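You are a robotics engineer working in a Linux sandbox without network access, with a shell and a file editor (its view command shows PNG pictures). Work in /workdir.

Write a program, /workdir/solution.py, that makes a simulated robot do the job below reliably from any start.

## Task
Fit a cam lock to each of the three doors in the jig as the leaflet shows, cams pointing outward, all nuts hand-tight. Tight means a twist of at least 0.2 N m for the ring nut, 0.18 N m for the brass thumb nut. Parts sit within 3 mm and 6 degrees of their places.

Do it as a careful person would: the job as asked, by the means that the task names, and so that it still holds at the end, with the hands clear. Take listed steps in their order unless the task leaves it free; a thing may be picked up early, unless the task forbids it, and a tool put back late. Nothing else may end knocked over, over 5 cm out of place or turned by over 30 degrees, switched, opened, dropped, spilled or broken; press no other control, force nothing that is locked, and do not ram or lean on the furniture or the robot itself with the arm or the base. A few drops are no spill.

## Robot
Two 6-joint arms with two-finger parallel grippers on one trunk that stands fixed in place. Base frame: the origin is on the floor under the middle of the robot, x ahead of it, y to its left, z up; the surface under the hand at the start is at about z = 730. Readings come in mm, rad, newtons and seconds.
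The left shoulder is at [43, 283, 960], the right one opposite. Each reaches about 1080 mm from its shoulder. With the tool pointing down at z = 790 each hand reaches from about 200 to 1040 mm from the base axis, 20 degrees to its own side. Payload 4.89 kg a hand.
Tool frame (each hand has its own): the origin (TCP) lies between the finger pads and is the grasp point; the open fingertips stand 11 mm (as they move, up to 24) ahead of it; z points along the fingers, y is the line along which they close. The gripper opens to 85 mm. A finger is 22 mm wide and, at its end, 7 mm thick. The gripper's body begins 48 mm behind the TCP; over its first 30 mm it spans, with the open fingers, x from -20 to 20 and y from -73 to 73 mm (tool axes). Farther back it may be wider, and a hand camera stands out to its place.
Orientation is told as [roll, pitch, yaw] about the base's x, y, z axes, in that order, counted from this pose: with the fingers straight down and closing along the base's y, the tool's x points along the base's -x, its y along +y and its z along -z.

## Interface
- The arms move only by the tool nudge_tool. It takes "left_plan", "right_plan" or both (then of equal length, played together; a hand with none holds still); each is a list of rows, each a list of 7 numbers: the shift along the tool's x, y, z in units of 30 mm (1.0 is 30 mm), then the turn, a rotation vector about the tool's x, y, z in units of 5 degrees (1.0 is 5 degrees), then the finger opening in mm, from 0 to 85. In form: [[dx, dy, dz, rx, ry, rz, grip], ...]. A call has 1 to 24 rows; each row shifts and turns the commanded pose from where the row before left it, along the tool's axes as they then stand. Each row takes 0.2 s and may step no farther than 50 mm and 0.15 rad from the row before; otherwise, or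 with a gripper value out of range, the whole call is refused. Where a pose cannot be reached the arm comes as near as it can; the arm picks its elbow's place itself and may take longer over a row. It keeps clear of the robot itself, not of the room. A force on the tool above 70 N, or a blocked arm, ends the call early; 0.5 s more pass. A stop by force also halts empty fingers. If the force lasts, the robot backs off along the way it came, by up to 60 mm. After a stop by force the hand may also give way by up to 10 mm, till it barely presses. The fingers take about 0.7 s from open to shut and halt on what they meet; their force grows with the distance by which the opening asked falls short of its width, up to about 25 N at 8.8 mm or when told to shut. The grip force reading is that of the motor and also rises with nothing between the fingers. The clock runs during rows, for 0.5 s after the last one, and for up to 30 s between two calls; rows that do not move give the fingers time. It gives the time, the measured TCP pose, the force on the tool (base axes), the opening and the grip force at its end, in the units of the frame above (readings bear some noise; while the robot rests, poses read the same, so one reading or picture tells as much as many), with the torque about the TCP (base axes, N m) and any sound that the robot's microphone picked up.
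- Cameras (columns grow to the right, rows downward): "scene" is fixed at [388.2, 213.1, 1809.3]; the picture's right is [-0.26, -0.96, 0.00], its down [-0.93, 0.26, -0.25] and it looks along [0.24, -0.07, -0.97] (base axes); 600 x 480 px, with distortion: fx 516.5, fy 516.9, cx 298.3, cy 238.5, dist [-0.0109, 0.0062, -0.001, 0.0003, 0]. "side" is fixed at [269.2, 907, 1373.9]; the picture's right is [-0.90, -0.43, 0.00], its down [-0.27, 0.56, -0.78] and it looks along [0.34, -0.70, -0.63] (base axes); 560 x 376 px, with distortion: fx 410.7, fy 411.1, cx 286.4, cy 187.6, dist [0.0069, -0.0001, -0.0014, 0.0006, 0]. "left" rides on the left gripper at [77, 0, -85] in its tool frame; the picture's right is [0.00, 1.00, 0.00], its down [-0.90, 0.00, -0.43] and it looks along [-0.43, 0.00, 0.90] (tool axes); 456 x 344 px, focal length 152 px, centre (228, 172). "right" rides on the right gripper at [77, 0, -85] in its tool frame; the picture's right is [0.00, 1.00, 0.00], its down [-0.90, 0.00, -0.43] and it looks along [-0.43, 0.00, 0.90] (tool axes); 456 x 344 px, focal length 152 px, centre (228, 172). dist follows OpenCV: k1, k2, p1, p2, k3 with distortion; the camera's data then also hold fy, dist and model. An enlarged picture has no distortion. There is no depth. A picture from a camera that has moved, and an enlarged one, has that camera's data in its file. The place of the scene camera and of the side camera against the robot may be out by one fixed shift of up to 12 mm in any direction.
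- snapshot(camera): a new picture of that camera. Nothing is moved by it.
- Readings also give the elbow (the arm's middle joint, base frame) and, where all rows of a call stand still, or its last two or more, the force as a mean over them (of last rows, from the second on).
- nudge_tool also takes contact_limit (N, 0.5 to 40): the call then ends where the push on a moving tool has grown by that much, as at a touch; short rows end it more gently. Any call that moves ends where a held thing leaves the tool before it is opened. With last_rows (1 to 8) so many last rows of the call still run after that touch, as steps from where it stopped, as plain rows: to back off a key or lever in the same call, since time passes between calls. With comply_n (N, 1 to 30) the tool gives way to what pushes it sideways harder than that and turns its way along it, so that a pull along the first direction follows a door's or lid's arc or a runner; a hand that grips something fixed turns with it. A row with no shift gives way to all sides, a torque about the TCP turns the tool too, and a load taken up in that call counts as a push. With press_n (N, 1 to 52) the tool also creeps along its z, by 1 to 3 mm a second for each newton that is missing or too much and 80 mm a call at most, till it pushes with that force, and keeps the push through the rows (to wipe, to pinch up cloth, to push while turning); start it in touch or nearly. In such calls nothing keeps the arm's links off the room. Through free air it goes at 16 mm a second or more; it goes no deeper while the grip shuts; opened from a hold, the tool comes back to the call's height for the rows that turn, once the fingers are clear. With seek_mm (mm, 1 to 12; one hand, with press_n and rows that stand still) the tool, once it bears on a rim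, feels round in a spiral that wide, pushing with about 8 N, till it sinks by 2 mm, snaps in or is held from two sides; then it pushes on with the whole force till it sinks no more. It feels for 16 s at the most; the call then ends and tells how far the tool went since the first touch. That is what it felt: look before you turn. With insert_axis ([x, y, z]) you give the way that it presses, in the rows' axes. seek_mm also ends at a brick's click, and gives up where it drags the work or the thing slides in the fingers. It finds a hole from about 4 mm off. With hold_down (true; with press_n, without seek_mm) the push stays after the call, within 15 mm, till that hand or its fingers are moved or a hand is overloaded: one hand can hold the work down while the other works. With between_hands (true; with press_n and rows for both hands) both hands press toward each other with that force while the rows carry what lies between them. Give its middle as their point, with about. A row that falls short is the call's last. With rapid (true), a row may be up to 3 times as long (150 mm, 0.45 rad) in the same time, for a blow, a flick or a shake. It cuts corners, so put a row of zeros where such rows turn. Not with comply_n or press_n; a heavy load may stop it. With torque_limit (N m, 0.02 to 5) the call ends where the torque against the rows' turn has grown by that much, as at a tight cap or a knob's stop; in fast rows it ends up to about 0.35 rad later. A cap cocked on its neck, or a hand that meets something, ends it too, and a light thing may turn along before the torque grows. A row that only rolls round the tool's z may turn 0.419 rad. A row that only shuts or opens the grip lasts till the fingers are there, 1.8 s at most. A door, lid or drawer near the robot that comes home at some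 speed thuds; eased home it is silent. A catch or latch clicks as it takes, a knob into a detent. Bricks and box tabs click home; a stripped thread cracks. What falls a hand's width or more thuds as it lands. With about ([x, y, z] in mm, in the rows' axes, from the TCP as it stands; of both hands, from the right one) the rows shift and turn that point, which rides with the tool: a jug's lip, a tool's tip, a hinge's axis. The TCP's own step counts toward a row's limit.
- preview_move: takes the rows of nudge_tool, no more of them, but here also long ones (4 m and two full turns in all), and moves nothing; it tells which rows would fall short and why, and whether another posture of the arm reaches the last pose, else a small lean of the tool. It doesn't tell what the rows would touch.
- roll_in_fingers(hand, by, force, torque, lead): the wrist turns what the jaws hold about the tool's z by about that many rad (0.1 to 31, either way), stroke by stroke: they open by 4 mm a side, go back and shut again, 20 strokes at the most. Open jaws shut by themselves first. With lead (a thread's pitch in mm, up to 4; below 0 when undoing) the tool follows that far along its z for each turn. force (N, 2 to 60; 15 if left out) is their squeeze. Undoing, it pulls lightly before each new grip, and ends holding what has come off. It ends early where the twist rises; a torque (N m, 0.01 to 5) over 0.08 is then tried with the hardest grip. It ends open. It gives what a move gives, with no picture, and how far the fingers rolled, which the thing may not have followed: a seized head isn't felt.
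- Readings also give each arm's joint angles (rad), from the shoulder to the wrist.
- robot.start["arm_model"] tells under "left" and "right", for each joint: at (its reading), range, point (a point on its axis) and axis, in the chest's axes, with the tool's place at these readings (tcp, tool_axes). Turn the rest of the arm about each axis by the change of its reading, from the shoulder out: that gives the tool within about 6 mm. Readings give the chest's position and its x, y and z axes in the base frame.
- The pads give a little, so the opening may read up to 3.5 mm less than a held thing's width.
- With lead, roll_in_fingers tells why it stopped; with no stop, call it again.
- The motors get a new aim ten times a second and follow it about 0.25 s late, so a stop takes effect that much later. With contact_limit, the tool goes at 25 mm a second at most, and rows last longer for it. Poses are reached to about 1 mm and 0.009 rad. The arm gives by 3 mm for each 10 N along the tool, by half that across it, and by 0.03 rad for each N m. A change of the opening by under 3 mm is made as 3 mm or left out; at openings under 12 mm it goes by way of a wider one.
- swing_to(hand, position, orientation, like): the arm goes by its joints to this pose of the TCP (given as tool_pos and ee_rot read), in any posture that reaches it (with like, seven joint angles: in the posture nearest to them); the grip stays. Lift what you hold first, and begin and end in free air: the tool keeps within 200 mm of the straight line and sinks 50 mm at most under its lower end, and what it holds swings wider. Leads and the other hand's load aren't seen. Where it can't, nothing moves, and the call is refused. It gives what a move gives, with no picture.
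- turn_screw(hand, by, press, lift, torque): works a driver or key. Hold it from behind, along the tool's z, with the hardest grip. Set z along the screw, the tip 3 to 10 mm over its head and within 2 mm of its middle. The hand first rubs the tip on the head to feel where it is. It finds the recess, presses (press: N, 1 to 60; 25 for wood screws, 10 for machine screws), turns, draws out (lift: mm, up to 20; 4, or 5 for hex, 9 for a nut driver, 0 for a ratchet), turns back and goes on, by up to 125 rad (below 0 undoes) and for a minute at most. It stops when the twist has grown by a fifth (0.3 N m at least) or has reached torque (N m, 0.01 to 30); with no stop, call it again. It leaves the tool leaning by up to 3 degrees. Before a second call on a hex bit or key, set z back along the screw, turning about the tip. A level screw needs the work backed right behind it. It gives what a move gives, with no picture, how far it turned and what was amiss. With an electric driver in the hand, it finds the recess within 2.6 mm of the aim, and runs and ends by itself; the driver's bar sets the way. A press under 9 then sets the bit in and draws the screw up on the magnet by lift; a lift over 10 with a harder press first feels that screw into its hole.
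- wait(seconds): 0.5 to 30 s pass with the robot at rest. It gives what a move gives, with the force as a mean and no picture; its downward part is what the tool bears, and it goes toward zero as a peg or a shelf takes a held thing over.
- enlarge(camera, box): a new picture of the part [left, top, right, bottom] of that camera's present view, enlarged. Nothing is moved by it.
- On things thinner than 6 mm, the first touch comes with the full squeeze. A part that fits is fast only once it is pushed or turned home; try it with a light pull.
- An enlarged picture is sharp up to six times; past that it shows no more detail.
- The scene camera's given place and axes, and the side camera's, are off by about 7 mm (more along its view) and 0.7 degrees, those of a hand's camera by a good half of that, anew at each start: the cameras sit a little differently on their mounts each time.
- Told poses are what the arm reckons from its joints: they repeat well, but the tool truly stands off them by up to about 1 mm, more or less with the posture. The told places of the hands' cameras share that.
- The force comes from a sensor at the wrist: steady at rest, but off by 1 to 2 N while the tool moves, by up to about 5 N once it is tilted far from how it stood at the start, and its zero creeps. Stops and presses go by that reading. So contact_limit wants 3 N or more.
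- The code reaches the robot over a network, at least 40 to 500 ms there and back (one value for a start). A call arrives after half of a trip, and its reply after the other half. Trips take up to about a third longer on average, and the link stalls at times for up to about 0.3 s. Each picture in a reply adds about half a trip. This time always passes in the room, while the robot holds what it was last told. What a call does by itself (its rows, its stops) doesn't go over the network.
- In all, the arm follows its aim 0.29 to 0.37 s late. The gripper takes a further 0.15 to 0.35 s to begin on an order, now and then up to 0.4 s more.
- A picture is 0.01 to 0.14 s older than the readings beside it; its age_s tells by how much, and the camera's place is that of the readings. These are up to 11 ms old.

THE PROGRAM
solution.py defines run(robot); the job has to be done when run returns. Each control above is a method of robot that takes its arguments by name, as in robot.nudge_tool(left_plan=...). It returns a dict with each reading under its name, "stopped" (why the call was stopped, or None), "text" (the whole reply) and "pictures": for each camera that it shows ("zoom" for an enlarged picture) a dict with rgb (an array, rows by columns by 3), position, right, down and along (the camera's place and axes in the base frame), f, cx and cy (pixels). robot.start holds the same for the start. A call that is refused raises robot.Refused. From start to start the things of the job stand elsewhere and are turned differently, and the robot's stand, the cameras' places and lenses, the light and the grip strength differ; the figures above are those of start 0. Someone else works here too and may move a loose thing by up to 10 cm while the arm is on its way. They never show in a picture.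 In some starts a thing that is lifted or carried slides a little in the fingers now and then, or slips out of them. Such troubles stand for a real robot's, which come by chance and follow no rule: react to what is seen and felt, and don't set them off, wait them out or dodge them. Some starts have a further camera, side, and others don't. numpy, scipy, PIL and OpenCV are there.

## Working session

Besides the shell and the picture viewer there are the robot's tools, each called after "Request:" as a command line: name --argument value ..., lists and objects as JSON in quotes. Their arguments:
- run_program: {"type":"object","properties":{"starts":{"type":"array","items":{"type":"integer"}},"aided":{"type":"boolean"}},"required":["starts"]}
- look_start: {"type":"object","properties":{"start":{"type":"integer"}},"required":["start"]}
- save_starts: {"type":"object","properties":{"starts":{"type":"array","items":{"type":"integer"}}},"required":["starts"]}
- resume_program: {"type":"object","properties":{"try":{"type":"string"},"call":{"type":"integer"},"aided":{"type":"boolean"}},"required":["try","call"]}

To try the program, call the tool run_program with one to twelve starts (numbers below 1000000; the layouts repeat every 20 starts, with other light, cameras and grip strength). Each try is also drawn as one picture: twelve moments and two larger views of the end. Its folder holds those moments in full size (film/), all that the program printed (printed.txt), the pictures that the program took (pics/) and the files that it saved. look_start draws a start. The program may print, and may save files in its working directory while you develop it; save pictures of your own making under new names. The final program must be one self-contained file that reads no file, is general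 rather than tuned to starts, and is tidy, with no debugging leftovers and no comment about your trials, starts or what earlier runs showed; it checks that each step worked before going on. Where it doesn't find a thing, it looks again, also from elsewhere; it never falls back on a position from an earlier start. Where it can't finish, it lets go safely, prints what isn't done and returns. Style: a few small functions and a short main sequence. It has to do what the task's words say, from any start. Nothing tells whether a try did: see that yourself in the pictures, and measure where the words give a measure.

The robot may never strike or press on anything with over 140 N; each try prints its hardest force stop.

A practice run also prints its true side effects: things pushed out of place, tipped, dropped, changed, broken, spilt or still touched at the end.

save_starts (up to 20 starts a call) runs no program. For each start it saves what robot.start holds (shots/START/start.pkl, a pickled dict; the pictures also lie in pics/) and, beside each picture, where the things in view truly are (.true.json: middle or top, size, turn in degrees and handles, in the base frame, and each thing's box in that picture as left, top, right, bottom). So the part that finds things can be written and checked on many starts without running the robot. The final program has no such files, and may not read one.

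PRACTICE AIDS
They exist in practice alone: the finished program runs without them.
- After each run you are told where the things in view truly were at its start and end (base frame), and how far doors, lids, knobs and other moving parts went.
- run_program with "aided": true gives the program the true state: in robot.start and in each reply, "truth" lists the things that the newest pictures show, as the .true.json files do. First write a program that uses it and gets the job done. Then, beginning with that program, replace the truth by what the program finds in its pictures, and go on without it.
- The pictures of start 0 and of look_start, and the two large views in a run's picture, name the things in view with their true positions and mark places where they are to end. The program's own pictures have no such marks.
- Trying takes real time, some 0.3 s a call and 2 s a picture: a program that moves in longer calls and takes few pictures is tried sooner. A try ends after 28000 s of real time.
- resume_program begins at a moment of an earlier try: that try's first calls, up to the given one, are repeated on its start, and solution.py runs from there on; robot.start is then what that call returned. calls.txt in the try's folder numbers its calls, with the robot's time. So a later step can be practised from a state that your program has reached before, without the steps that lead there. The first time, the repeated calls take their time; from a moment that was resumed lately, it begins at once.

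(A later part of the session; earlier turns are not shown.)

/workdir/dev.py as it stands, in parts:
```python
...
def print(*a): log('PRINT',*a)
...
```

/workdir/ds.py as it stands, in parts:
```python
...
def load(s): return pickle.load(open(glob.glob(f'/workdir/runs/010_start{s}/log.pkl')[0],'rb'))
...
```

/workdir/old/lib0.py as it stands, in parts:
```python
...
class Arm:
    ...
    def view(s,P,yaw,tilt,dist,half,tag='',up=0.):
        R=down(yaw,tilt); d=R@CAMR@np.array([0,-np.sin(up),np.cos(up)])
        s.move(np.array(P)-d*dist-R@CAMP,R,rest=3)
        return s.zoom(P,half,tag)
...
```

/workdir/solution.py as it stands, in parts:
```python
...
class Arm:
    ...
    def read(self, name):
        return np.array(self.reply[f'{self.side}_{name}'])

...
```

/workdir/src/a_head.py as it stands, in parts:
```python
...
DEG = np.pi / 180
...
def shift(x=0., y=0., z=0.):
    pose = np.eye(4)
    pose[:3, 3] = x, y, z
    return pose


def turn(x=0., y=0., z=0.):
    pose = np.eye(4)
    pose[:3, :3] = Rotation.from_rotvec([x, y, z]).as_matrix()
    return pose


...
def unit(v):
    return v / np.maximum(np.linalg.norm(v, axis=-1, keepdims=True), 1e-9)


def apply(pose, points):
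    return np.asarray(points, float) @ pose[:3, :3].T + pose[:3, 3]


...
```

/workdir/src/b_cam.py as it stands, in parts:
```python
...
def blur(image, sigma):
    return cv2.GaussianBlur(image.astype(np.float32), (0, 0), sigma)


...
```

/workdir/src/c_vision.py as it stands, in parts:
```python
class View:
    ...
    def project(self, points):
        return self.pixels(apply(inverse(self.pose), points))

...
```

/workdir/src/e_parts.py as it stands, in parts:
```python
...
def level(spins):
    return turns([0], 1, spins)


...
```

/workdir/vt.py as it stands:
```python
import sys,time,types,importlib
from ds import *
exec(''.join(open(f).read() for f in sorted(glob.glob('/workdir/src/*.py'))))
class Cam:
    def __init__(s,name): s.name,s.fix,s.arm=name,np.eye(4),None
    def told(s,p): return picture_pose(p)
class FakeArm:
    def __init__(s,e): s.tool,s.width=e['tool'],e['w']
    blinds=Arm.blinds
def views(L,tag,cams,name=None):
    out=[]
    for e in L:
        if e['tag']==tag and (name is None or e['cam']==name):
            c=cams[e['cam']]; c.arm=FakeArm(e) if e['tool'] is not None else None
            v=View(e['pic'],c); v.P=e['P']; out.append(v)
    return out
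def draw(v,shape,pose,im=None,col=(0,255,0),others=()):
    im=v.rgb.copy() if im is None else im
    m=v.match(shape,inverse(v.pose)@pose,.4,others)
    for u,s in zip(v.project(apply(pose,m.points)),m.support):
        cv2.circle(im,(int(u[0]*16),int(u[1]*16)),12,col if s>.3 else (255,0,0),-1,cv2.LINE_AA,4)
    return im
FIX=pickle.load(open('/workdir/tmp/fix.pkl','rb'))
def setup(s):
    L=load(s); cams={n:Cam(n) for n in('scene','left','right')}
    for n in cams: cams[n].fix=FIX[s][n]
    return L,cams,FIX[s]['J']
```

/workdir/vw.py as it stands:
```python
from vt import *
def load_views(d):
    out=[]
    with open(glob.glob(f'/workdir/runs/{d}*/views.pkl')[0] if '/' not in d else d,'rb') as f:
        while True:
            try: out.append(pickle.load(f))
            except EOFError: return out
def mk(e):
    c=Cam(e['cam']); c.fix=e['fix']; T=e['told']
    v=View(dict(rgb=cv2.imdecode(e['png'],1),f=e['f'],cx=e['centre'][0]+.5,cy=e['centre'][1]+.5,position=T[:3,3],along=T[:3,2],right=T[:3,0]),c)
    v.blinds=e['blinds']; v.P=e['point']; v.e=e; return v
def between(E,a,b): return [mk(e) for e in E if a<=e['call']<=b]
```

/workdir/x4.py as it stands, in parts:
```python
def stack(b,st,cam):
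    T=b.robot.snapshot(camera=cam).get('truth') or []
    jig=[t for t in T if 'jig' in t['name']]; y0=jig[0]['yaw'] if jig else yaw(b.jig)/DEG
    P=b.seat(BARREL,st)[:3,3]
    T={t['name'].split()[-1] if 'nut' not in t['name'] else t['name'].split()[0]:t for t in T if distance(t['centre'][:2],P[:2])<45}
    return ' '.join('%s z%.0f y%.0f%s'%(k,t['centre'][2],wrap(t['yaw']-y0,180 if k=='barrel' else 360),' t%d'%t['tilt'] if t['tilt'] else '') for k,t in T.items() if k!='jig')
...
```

View /workdir/tmp/m.png

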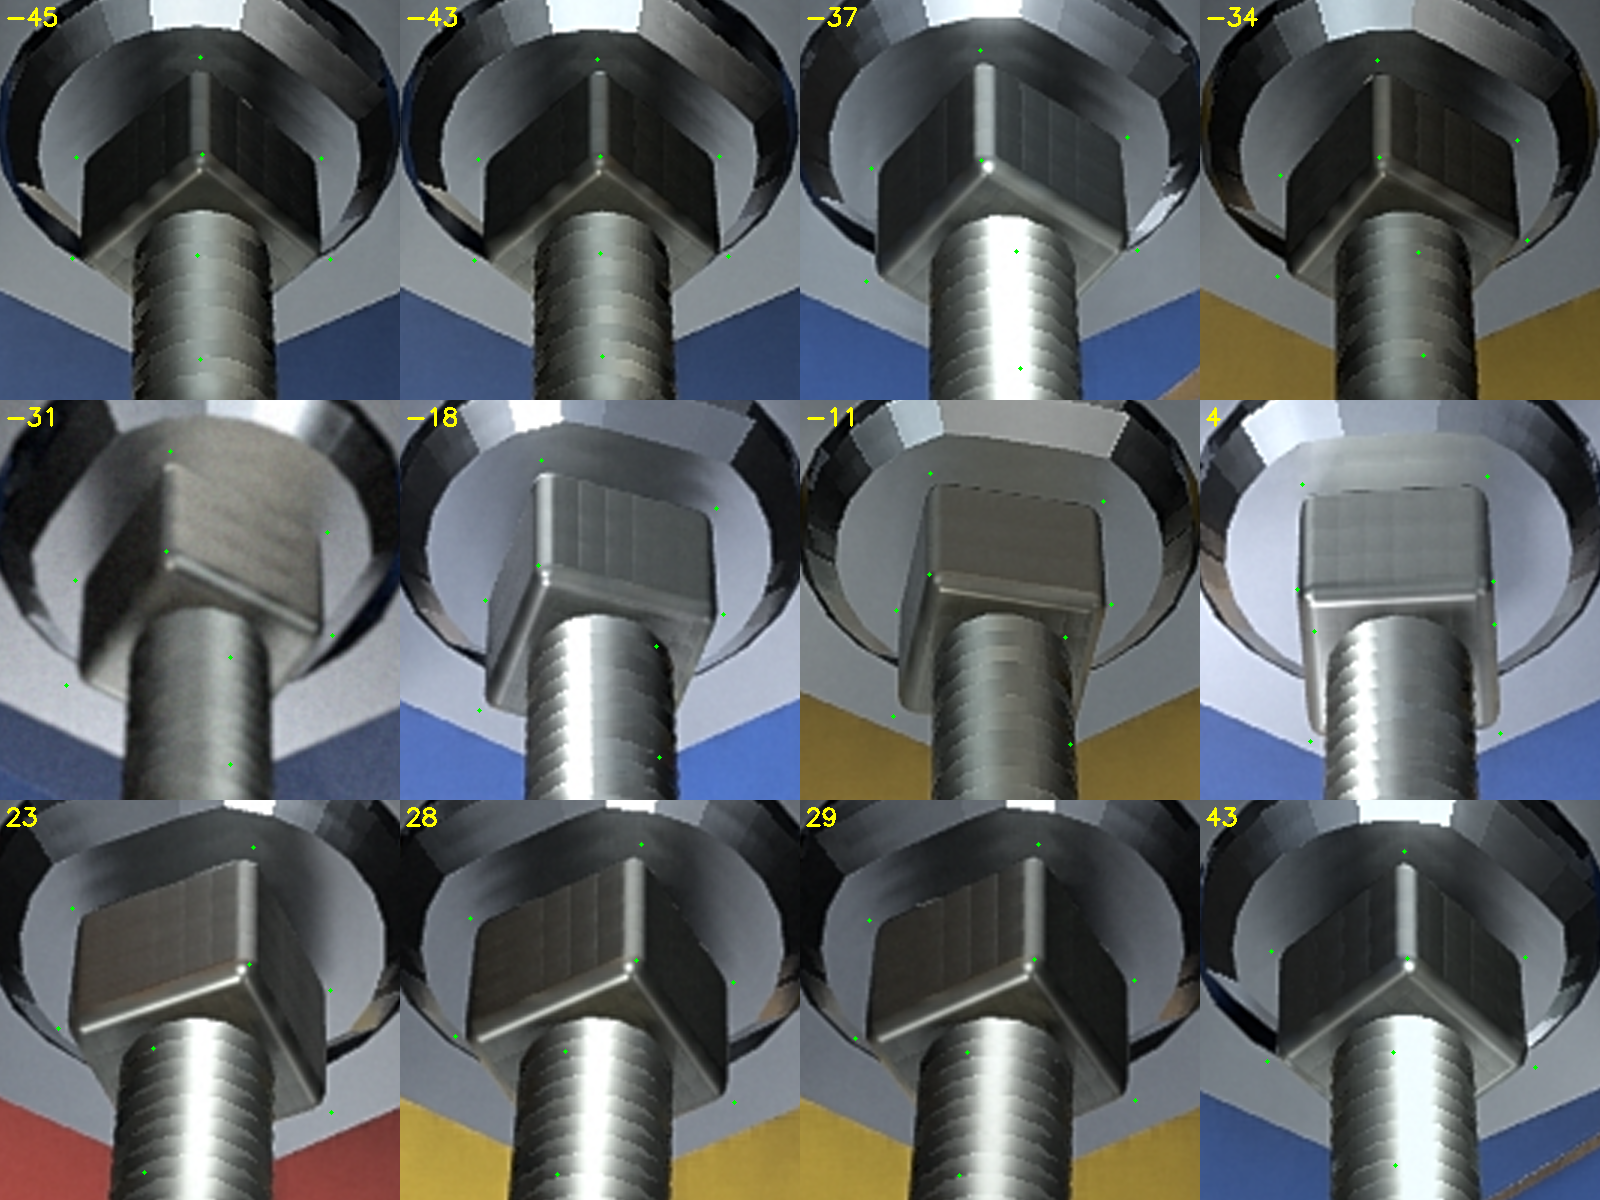

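```bash
cd /workdir; cat > t21.py <<'EOF'
from vw import *
D=pickle.load(open('tmp/sq.pkl','rb'))
def square_turn(view, pose, levels=(25,32), wide=(2.6,5), facing=.3, power=2, half=2.9):
    grey, angles = blur(view.rgb.mean(2), .8), np.arange(-20, 20, .25) * DEG
    strips = np.stack(np.meshgrid(np.arange(*wide, .05), np.arange(-half, half, .1), levels, indexing='ij'), -1)
    eye = unit(view.pose[:2, 3] - pose[:2, 3])
    def crispness(side):
        pixels = view.project(apply(side, strips))
        profile = ndimage.map_coordinates(grey, np.moveaxis(pixels, -1, 0)[::-1], order=1).mean(1)
        return (np.abs(np.diff(profile, axis=0)) ** power).sum()
    sides = [side for side in pose @ level(range(0, 360, 90)) if side[:2, 0] @ eye > facing]
    return max(angles, key=lambda angle: sum(crispness(side @ turn(z=angle)) for side in sides))
V=[(mk(e),pose,a) for e,pose,o,a in D]
rng=np.random.default_rng(0)
for kw in ({},dict(levels=(32,)),dict(levels=(25,)),dict(facing=.55),dict(power=3),dict(half=2.5,facing=.5)):
    r=[]
    for v,pose,a in V:
        d=rng.uniform(-6,6)*DEG
        r.append((square_turn(v,pose@turn(z=d),**kw)+d)/DEG)
    r=np.array(r); print(kw,'%.1f %.1f %.1f'%(r.mean(),r.std(),np.abs(r).max()),[(round(a),round(x,1)) for x,(v,p,a) in zip(r,V) if abs(x)>1.5][:12])
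EOF
OMP_NUM_THREADS=1 python3 t21.py
```

```text
{} 1.6 6.7 25.7 [(-11, np.float64(1.5)), (-31, np.float64(21.8)), (-31, np.float64(21.5)), (-31, np.float64(21.1)), (-31, np.float64(1.9)), (-31, np.float64(25.7)), (-36, np.float64(1.7)), (-32, np.float64(1.7)), (-36, np.float64(1.9)), (-13, np.float64(1.5)), (-12, np.float64(11.3)), (-12, np.float64(1.6))]
{'levels': (32,)} 1.1 5.3 25.4 [(-11, np.float64(1.7)), (-31, np.float64(25.4)), (-31, np.float64(24.4)), (-31, np.float64(23.6)), (-31, np.float64(1.5)), (-18, np.float64(1.7)), (24, np.float64(-18.5))]
{'levels': (25,)} 0.6 15.2 25.4 [(-45, np.float64(18.7)), (-44, np.float64(23.7)), (-44, np.float64(-25.4)), (-44, np.float64(-25.1)), (-44, np.float64(21.6)), (-43, np.float64(-22.7)), (-34, np.float64(1.9)), (-34, np.float64(22.3)), (-34, np.float64(15.3)), (-34, np.float64(2.0)), (-34, np.float64(1.6)), (-8, np.float64(3.2))]
{'facing': 0.55} 0.5 0.7 1.9 [(-11, np.float64(1.6)), (-31, np.float64(1.5)), (-36, np.float64(1.9)), (-36, np.float64(1.9)), (-13, np.float64(1.6)), (-13, np.float64(1.5)), (-12, np.float64(1.6)), (-18, np.float64(1.5)), (32, np.float64(-1.5))]
{'power': 3} 1.7 7.6 25.1 [(-23, np.float64(21.1)), (-11, np.float64(1.6)), (-31, np.float64(24.1)), (-31, np.float64(20.5)), (-31, np.float64(19.6)), (-31, np.float64(24.5)), (-25, np.float64(18.3)), (-36, np.float64(1.6)), (-32, np.float64(1.6)), (-36, np.float64(1.7)), (-12, np.float64(11.8)), (-18, np.float64(15.4))]
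{'half': 2.5, 'facing': 0.5} 0.6 2.8 17.2 [(-23, np.float64(1.7)), (-34, np.float64(1.6)), (-11, np.float64(1.7)), (-31, np.float64(15.9)), (-36, np.float64(1.6)), (-32, np.float64(1.8)), (-36, np.float64(2.1)), (-13, np.float64(2.1)), (-13, np.float64(2.0)), (-12, np.float64(1.9)), (-12, np.float64(2.1)), (-18, np.float64(2.1))]
```

```bash
cd /workdir; python3 - <<'EOF'
s=open('t21.py').read()
i=s.index('for kw in')
s=s[:i]+'''
for kw in (dict(facing=.55),dict(facing=.65),dict(facing=.65,wide=(3.1,4.6)),dict(facing=.65,wide=(3.1,4.6),levels=(32,)),dict(facing=.65,wide=(3.1,4.8),half=3.1),dict(facing=.6,wide=(3,5),power=1.5)):
    r=[]
    for v,pose,a in V*2:
        d=rng.uniform(-12,12)*DEG
        r.append((square_turn(v,shift(*rng.normal(0,.15,3))@pose@turn(z=d),**kw)+d)/DEG)
    r=np.array(r); print(kw,'%.1f %.1f %.1f'%(r.mean(),r.std(),np.abs(r).max()),[(round(a),round(float(x),1)) for x,(v,p,a) in zip(r,V*2) if abs(x)>2.2][:12])
'''
open('t21.py','w').write(s)
EOF
OMP_NUM_THREADS=1 python3 t21.py
```

```text
{'facing': 0.55} 0.7 2.2 21.5 [(-32, 21.5), (-13, 9.4), (-12, 2.5), (-18, 10.4)]
{'facing': 0.65} 0.9 3.8 27.4 [(-23, 9.2), (-44, -6.5), (-34, 20.4), (-12, 27.4), (-44, -5.7), (-13, 9.6), (-12, 27.4)]
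{'facing': 0.65, 'wide': (3.1, 4.6)} 0.2 1.0 5.7 [(-34, -5.7), (-12, 2.6), (-44, -4.2)]
{'facing': 0.65, 'wide': (3.1, 4.6), 'levels': (32,)} 0.4 1.8 11.7 [(-34, -2.7), (-34, -3.4), (-11, 11.7), (-12, 11.0), (-45, -4.3), (-44, -3.4), (-23, 6.4), (-13, 8.5)]
{'facing': 0.65, 'wide': (3.1, 4.8), 'half': 3.1} 0.3 1.6 10.1 [(-45, -5.8), (-34, -6.4), (43, -2.3), (-44, -6.2), (-44, -4.3), (-11, 10.1), (4, 8.1), (41, -2.8)]
{'facing': 0.6, 'wide': (3, 5), 'power': 1.5} 0.2 1.1 6.6 [(-43, -6.6), (-34, -2.6), (-13, 2.7), (-36, -3.1), (-36, -4.3)]
```

```bash
cd /workdir; sed -i 's/np.arange(-20, 20, .25)/np.arange(-8, 8, .25)/; s/uniform(-12,12)/uniform(-5,5)/' t21.py; OMP_NUM_THREADS=1 python3 t21.py
```

```text
{'facing': 0.55} 0.6 1.2 9.5 [(-13, 9.5), (-12, 2.4), (-18, 7.8)]
{'facing': 0.65} 0.4 1.0 7.7 [(-13, 7.7), (-12, 2.9), (-18, 2.3)]
{'facing': 0.65, 'wide': (3.1, 4.6)} 0.2 1.0 5.9 [(-34, -5.9), (-34, -2.5), (-12, 2.6)]
{'facing': 0.65, 'wide': (3.1, 4.6), 'levels': (32,)} 0.4 1.7 11.6 [(-34, -2.7), (-34, -3.5), (-11, 11.6), (-12, 10.9), (-23, 6.3), (-13, 7.2)]
{'facing': 0.65, 'wide': (3.1, 4.8), 'half': 3.1} 0.3 0.9 5.0 [(-34, -4.6), (4, 5.0)]
{'facing': 0.6, 'wide': (3, 5), 'power': 1.5} 0.3 0.9 4.4 [(-34, -2.8), (-13, 2.7), (-36, -3.2), (-36, -4.4), (-32, -2.4)]
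```

```bash
cd /workdir; python3 - <<'EOF'
s=open('t21.py').read()
i=s.index('for kw in'); j=s.index('\n',i)
s=s[:i]+'for kw in [dict(facing=f,wide=w,half=h,power=p) for f in (.5,.6) for w,h in (((3.2,4.8),2.9),((3.3,4.7),3.2)) for p in (1.5,2)]:'+s[j:]
open('t21.py','w').write(s)
EOF
OMP_NUM_THREADS=1 python3 t21.py
```

```text
{'facing': 0.5, 'wide': (3.2, 4.8), 'half': 2.9, 'power': 1.5} 0.6 1.2 9.9 [(-12, 2.3), (0, 9.9), (43, 4.7), (-10, 2.8), (-12, 3.4), (4, 3.2)]
{'facing': 0.5, 'wide': (3.2, 4.8), 'half': 2.9, 'power': 2} 0.5 0.7 2.0 []
{'facing': 0.5, 'wide': (3.3, 4.7), 'half': 3.2, 'power': 1.5} 0.7 1.6 10.0 [(-32, 2.3), (-12, 7.9), (-12, 2.2), (43, 5.8), (-10, 2.7), (-13, 8.4), (-13, 10.0), (9, 2.3), (-12, 7.1), (0, 3.8)]
{'facing': 0.5, 'wide': (3.3, 4.7), 'half': 3.2, 'power': 2} 0.5 1.1 7.1 [(-13, 5.4), (-12, 4.4), (0, 7.1), (-13, 2.9), (-4, 5.3)]
{'facing': 0.6, 'wide': (3.2, 4.8), 'half': 2.9, 'power': 1.5} 0.4 1.1 7.9 [(-34, -2.4), (-36, -3.6), (-13, 7.9), (-12, 2.3), (4, 5.0)]
{'facing': 0.6, 'wide': (3.2, 4.8), 'half': 2.9, 'power': 2} 0.3 0.8 3.3 [(-12, 2.7), (-12, 3.3)]
{'facing': 0.6, 'wide': (3.3, 4.7), 'half': 3.2, 'power': 1.5} 0.5 1.4 8.0 [(-13, 8.0), (-13, 3.2), (-12, 5.3), (-12, 2.2), (-37, -3.4), (-13, 7.7), (-13, 4.1), (-12, 6.1), (-12, 4.0), (4, 2.3)]
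{'facing': 0.6, 'wide': (3.3, 4.7), 'half': 3.2, 'power': 2} 0.3 1.0 6.1 [(-34, -3.2), (-12, 6.1), (-38, -2.5), (-23, 3.0), (-34, -4.2), (-12, 3.4)]
```

```bash
cd /workdir; sed -n '/^747 /,/^775 /p' runs/022_start108/out.txt | cut -c1-170 | head -14; echo; sed -n '/^1001 /,/^1037 /p' runs/022_start109/out.txt | cut -c1-250 | tail -12; echo; sed -n '/^680 /,/^722 /p' runs/022_start107/out.txt | cut -c1-170
```

```text
747 1281 barrel err 10.09 [0.6] true d[-0.3 -0.2 -0.7] y32.0 t0 jig -154.4
747 1281 PRINT Trying again: the barrel does not stay straight.
755 1291 locate ring nut [449.8 184.4 765.3] t2.3 y-1.3 | true d[ 0.2  0.6 -0.3] y179.0 t0 [0.48]
755 1291 plan left open 38 lean 0 slant 2 roll 18 tip [0. 0. 3.]
761 1303 picked [450.6 184.7 788.1] F[-1.2 -0.3  1.7] T[ 0.01 -0.04  0.03] w26.0/24
762 1304   > nudge_tool {'press_n': 4, 'torque_limit': 0.08} ['stopped in row 2 (left hand): the torque grew by the amount asked; the commanded pose is now the measured o
762 1304 spin 142 z788.2 F [-3.1 -2.2  1.1] T-0.33 w26.0
767 1312   > nudge_tool {'press_n': 4, 'torque_limit': 0.08} ['stopped in row 2 (left hand): the torque grew by the amount asked; the commanded pose is now the measured o
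767 1312 spin 321 z788.3 F [-4.  -2.6  2. ] T-0.34 w26.0
772 1320   > nudge_tool {'press_n': 4, 'torque_limit': 0.08} ['stopped in row 2 (left hand): the torque grew by the amount asked; the commanded pose is now the measured o
772 1320 spin 318 z787.9 F [-0.9  0.   1.1] T-0.03 w26.0
777 1326   > nudge_tool {'press_n': 4, 'torque_limit': 0.08} ['stopped in row 2 (left hand): the torque grew by the amount asked; the commanded pose is now the measured o
777 1326 spin 315 z788.0 F [0.1 0.5 1.5] T0.17 w26.4
782 1333   > nudge_tool {'press_n': 4, 'torque_limit': 0.08} ['stopped in row 2 (left hand): the torque grew by the amount asked; the commanded pose is now the measured o

2233 3389 spin 5 z805.2 F [ 3.2 -0.1  1.2] T0.19 w24.4
2234 3390 spin 4 z805.2 F [2.1 2.9 1.9] T0.22 w24.4
2235 3391 spin 2 z805.2 F [0.  0.6 2. ] T0.23 w24.4
2236 3392 spin 2 z805.2 F [-0.9  0.1  0.6] T0.25 w24.4
2236 3392 TIGHT thumb nut 0.28 24.4 20.9
2245 3403 locate thumb nut [572.6  11.8 785.2] t0.6 y-0.5 | true d[-0.6  0.2 -0.2] y110.0 t0 [0.58]
2246 3403 DONE thumb nut 2 cam z775 y3 barrel z768 y3 door z756 y-1 brass z785 y-107 ring z765 y119
2246 3403 STATE done
2247 3409 PRINT All three locks are fitted.
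2248 3409 END 0 door z756 y-1 barrel z768 y1 cam z775 y1 ring z765 y146 brass z785 y132
2249 3409 END 1 barrel z768 y4 door z756 y-1 cam z775 y1 ring z765 y135 brass z785 y125
2250 3409 END 2 cam z775 y3 barrel z768 y3 door z756 y-1 brass z785 y-107 ring z765 y119

680 1124   > nudge_tool {} ['stopped in row 5 (left hand): the held thing left the tool; the commanded pose is now the measured one']
680 1124 PRINT Trying again: the left arm did not get there: stopped in row 5 (left hand): the held thing left the tool; the commanded pose is now the measured one.
688 1132 locate cam NONE [0.18]
694 1137 survey 5 missing [] bad []
701 1148 locate cam [744.6 -70.2 747. ] t27.2 y-91.0 | true d[ 0.4  0.2 -1. ] y-92.0 t29 [0.53]
701 1148 plan left None
701 1148 plan left open 27 lean 24 slant 35 roll -5 tip [-0.  -6.4 10.6]
709 1162   > nudge_tool {} ['stopped in row 3 (left hand): the held thing left the tool; the commanded pose is now the measured one']
710 1163 PRINT Trying again: the fingers did not close on the cam.
718 1172 locate cam NONE [0.17]
724 1177 survey 5 missing [] bad []
730 1188 locate cam [748.4 -50.6 742.4] t1.7 y-82.3 | true d[-0.4 -0.4 -0.4] y-82.0 t0 [0.52]
730 1188 plan left open 32 lean 0 slant 2 roll -32 tip [0.  0.  1.5]
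734 1196 picked [760.8 -48.9 764.5] F[-0.2  0.7 -0.1] T[-0.12  0.   -0.01] w19.9/37
738 1201 seat [0.7  0.32 0.  ] y-0.4 [0.7  0.32 0.  ] y-0.4 [0.63]
740 1202 hold [-0.29  0.01 -0.01] [-0.    0.44  0.  ] [0.55, 0.56] w 19.9
745 1213   > nudge_tool {'contact_limit': 4} ['stopped in row 22 (left hand): CONTACT']
745 1213 mounted, gap 0.89 [680.1 210.2 797.6] F[0.2 0.4 0. ] T[-0.08  0.02 -0.02] w19.9/37
753 1221 locate cam [667.3 209.9 775.4] t4.2 y-89.9 | true d[-0.3  0.1 -0.4] y-90.0 t3 [0.62]
754 1221 DONE cam 1 barrel z768 y-1 door z756 y-1 cam z775 y0 t3 ring z765 y39
754 1221 STATE done
754 1221 ===== cam 2
761 1233 locate cam [ 746.  -142.1  748.4] t3.3 y-90.5 | true d[0.  0.1 0.6] y-90.0 t0 [0.5]
761 1233 plan right open 32 lean 0 slant 3 roll 13 tip [0.  0.  0.5]
766 1241 picked [ 760.  -140.8  768.9] F[0.2 0.2 0.9] T[-0.01  0.02 -0.01] w20.3/36
770 1246 seat [-0.39 -0.3   0.  ] y0.3 [-0.39 -0.3   0.  ] y0.3 [0.47]
772 1248 hold [-0.16 -0.11 -0.05] [-0.01 -0.1   0.01] [0.44, 0.44] w 20.3
777 1258   > nudge_tool {'contact_limit': 4} ['stopped in row 19 (right hand): CONTACT']
778 1265   > nudge_tool {'press_n': 8, 'seek_mm': 3} ['the right tool went since the first touch: [-1.8, -1.6, -4.5]', 'stopped in row 3 (right hand): it sank and bears a
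778 1265 mounted, gap 0.29 [680.  108.8 795.3] F[ 0.3  1.7 -0.2] T[-0.1  -0.07 -0.01] w19.9/36
786 1273 locate cam [666.2 108.5 774.3] t3.5 y-88.1 | true d[-0.2  0.5  0.7] y-88.0 t2 [0.5]
787 1273 DONE cam 2 barrel z768 y3 door z756 y0 cam z775 y2 t2 ring z765 y148
787 1273 STATE done
787 1273 ===== thumb nut 0
794 1288 locate thumb nut [673.9 -32.1 744.7] t0.5 y0.3 | true d[ 0.1  0.1 -0.7] y41.0 t0 [0.67]
794 1288 plan left open 38 lean 0 slant 1 roll 18 tip [0.  0.  2.5]
799 1296 picked [673.8 -31.7 764.5] F[-0.2  0.1  0.1] T[-0.03  0.04 -0.03] w26.5/37
803 1302 seat [ 0.04 -0.51  0.  ] y0.0 [ 0.04 -0.51  0.  ] y0.0 [0.65]
805 1304 hold [ 0.25 -0.24  0.26] [-0.01  0.27  0.  ] [0.49, 0.5] w 26.5
810 1312   > nudge_tool {'contact_limit': 4} ['stopped in row 8 (left hand): CONTACT']
811 1316   > nudge_tool {'press_n': 8, 'seek_mm': 3} ['the left tool went since the first touch: [0.6, -0.6, -5.1]', 'stopped in row 3 (left hand): it sank and bears agai
811 1316 mounted, gap 6.61 [680.3 309.3 811.4] F[ 0.2 -0.1  0.9] T[-0.01  0.01 -0.02] w26.5/37
812 1320 spin 203 z810.8 F [-0.4  0.6  5.1] T-0.01 w26.5
817 1337 spin 315 z810.1 F [0.  1.1 2.6] T0.01 w26.5
822 1351 spin 315 z809.2 F [-0.8  0.2  4.6] T0.00 w26.5
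827 1366 spin 315 z808.2 F [-0.5  0.8  3. ] T-0.01 w26.5
832 1382 spin 315 z806.8 F [1.7 3.5 4.5] T0.03 w26.1
837 1399 spin 315 z806.5 F [-0.4  0.8  5.3] T0.03 w26.1
842 1414 spin 315 z806.0 F [0.5 1.  4.9] T-0.01 w26.1
847 1425   > nudge_tool {'press_n': 4, 'torque_limit': 0.08} ['stopped in row 7 (left hand): the torque grew by the amount asked; the commanded pose is now the measured o
847 1425 spin 315 z805.4 F [0.1 0.  0.1] T-0.05 w25.7
853 1433 spin 7 z805.4 F [0.4 2.4 0. ] T0.31 w25.7
853 1433 TIGHT thumb nut 0.31 25.7 37.0
862 1442 locate thumb nut [680.5 309.7 785.8] t0.3 y2.1 | true d[ 0.5  0.3 -0.8] y116.0 t0 [0.62]
863 1442 DONE thumb nut 0 barrel z768 y1 door z756 y-1 cam z775 y1 ring z765 y103 brass z785 y-154
863 1442 STATE done
863 1442 ===== thumb nut 1
869 1450 locate thumb nut [ 585.9 -159.7  741.5] t42.9 y-0.6 | true d[ 0.1 -0.3 -0.5] y-71.0 t43 [0.56]
869 1450 plan left open 38 lean 0 slant 43 roll -39 tip [0.  0.  2.5]
873 1458 picked [ 572.5 -159.7  756.6] F[-1.   2.8  0.2] T[-0.38  0.03 -0.3 ] w24.6/37
877 1464 seat [ 0.18 -0.09  0.  ] y0.0 [ 0.18 -0.09  0.  ] y0.0 [0.65]
879 1466 hold [ 0.3  -0.1   0.29] [ 0.   -0.04  0.  ] [0.44, 0.49] w 24.6
884 1474   > nudge_tool {'contact_limit': 4} ['stopped in row 13 (left hand): CONTACT']
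884 1474 mounted, gap 6.54 [681.5 210.4 811.9] F[0.2 0.  0.5] T[-0.01  0.09 -0.03] w24.6/37
885 1480 spin 212 z811.3 F [-1.9  0.4  2.7] T0.01 w24.6
890 1497 spin 315 z809.5 F [-0.1  0.   3.4] T0.00 w24.6
895 1512 spin 315 z808.5 F [-1.3  0.5  4.5] T0.01 w24.6
900 1529 spin 315 z807.7 F [-0.3 -0.4  2.6] T0.01 w24.6
905 1547 spin 315 z807.6 F [-0.9  0.7  5.3] T0.01 w24.6
910 1565 spin 315 z806.4 F [-0.8  0.8  5.2] T0.00 w24.6
915 1580 spin 315 z805.9 F [-0.3  0.9  3.3] T0.01 w24.6
920 1591   > nudge_tool {'press_n': 4, 'torque_limit': 0.08} ['stopped in row 5 (left hand): the torque grew by the amount asked; the commanded pose is now the measured o
920 1591 spin 315 z805.4 F [-0.1 -0.1  0.6] T-0.17 w24.6
926 1599 spin 7 z805.6 F [0.  0.5 2.6] T0.19 w24.6
927 1600 spin 5 z805.6 F [0.3 0.2 2.4] T0.23 w24.6
928 1600 spin 2 z805.6 F [-0.2  0.   2.4] T0.25 w24.6
929 1601 spin 2 z805.6 F [-0.5  0.4  2.6] T0.26 w24.6
929 1601 TIGHT thumb nut 0.27 24.6 36.9
938 1611 locate thumb nut [681.5 210.3 785.6] t0.7 y-3.6 | true d[-0.5 -0.3 -0.6] y-35.0 t0 [0.58]
939 1611 DONE thumb nut 1 barrel z768 y-3 door z756 y-1 cam z775 y-3 ring z765 y38 brass z785 y55
939 1611 STATE done
939 1611 ===== thumb nut 2
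945 1617 locate thumb nut [ 690.  -127.2  744.8] t0.2 y1.3 | true d[-0.   0.2 -0.8] y-66.0 t0 [0.65]
945 1617 plan left open 38 lean 0 slant 0 roll 12 tip [0.  0.  2.5]
951 1627 picked [ 689.9 -126.9  765.4] F[0.1 0.3 0. ] T[-0.1   0.04 -0.01] w24.6/37
955 1632 seat [-1.23 -0.81  0.  ] y0.0 [-1.23 -0.81  0.  ] y0.0 [0.66]
957 1634 hold [ 0.17 -0.27  0.17] [-0.    0.06  0.  ] [0.46, 0.48] w 24.6
962 1643   > nudge_tool {'contact_limit': 4} ['stopped in row 11 (left hand): CONTACT']
962 1643 mounted, gap 6.65 [680.1 109.3 812.2] F[-0.1  0.7  0.5] T[-0.1   0.03 -0.03] w24.6/37
963 1649 spin 206 z811.7 F [-0.4  0.6  5.7] T0.02 w24.6
968 1663 spin 315 z810.1 F [-0.3  0.8  2.6] T0.00 w24.6
973 1681 spin 315 z809.1 F [-1.1  2.8  5.5] T0.01 w24.6
978 1700 spin 315 z807.7 F [0.1 1.3 3. ] T0.01 w24.6
983 1717 spin 315 z807.1 F [-0.1  1.4  2.5] T-0.01 w24.6
988 1735 spin 315 z806.0 F [1.9 1.2 4.9] T0.00 w24.6
993 1749 spin 315 z805.4 F [0.  0.4 2.8] T-0.02 w24.6
998 1759   > nudge_tool {'press_n': 4, 'torque_limit': 0.08} ['stopped in row 7 (left hand): the torque grew by the amount asked; the commanded pose is now the measured o
998 1759 spin 315 z804.9 F [-0.6  0.1  0.7] T-0.19 w24.6
1004 1767 spin 7 z804.8 F [0.6 2.6 0.1] T0.19 w24.6
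1005 1768 spin 5 z804.8 F [0.2 0.8 0.2] T0.25 w24.6
1006 1769 spin 2 z804.8 F [-0.8  3.2  0.1] T0.27 w24.6
1006 1769 TIGHT thumb nut 0.28 24.6 37.1
1015 1778 locate thumb nut [680.6 110.1 785.6] t0.5 y-0.8 | true d[ 0.4 -0.1 -0.6] y-4.0 t0 [0.63]
1016 1778 DONE thumb nut 2 barrel z768 y1 door z756 y-1 cam z775 y0 ring z765 y147 brass z785 y86
1016 1778 STATE done
1017 1784 PRINT All three locks are fitted.
1018 1784 END 0 barrel z768 y1 door z756 y-1 cam z775 y1 ring z765 y103 brass z785 y-154
1019 1784 END 1 barrel z768 y-3 door z756 y-1 cam z775 y-3 ring z765 y38 brass z785 y55
1020 1784 END 2 barrel z768 y1 door z756 y-1 cam z775 y0 ring z765 y147 brass z785 y86
```

```bash
cd /workdir; awk '$1>=1009 && $1<=1036' runs/022_start109/out.txt | cut -c1-250 | tail -9
```

```text
1026 1698 barrel err 2.45 [0.62] true d[ 0.7 -0.6  0.4] y-137.0 t0 jig -143.1
1028 1701 spin 7 z784.6 F [-1.4 -0.9 13.6] T0.02 w26.0
1029 1702 spin 7 z784.4 F [-1.8 -1.3 15.2] T0.10 w26.0
1030 1703 spin 7 z784.4 F [-1.3 -1.6 15.4] T0.34 w26.4
1031 1704 spin 3 z783.3 F [-0.9  0.  13. ] T0.29 w26.4
1032 1705 spin 4 z783.4 F [-2.  -1.8 14.3] T0.45 w27.2
1032 1705 TIGHT ring nut 0.45 27.2 21.0
1034 1707 barrel err 1.24 [0.59] true d[ 0.5 -0.7  0.4] y-138.0 t0 jig -143.1
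1036 1710 PRINT Trying again: the right arm did not get there: out of reach.
```

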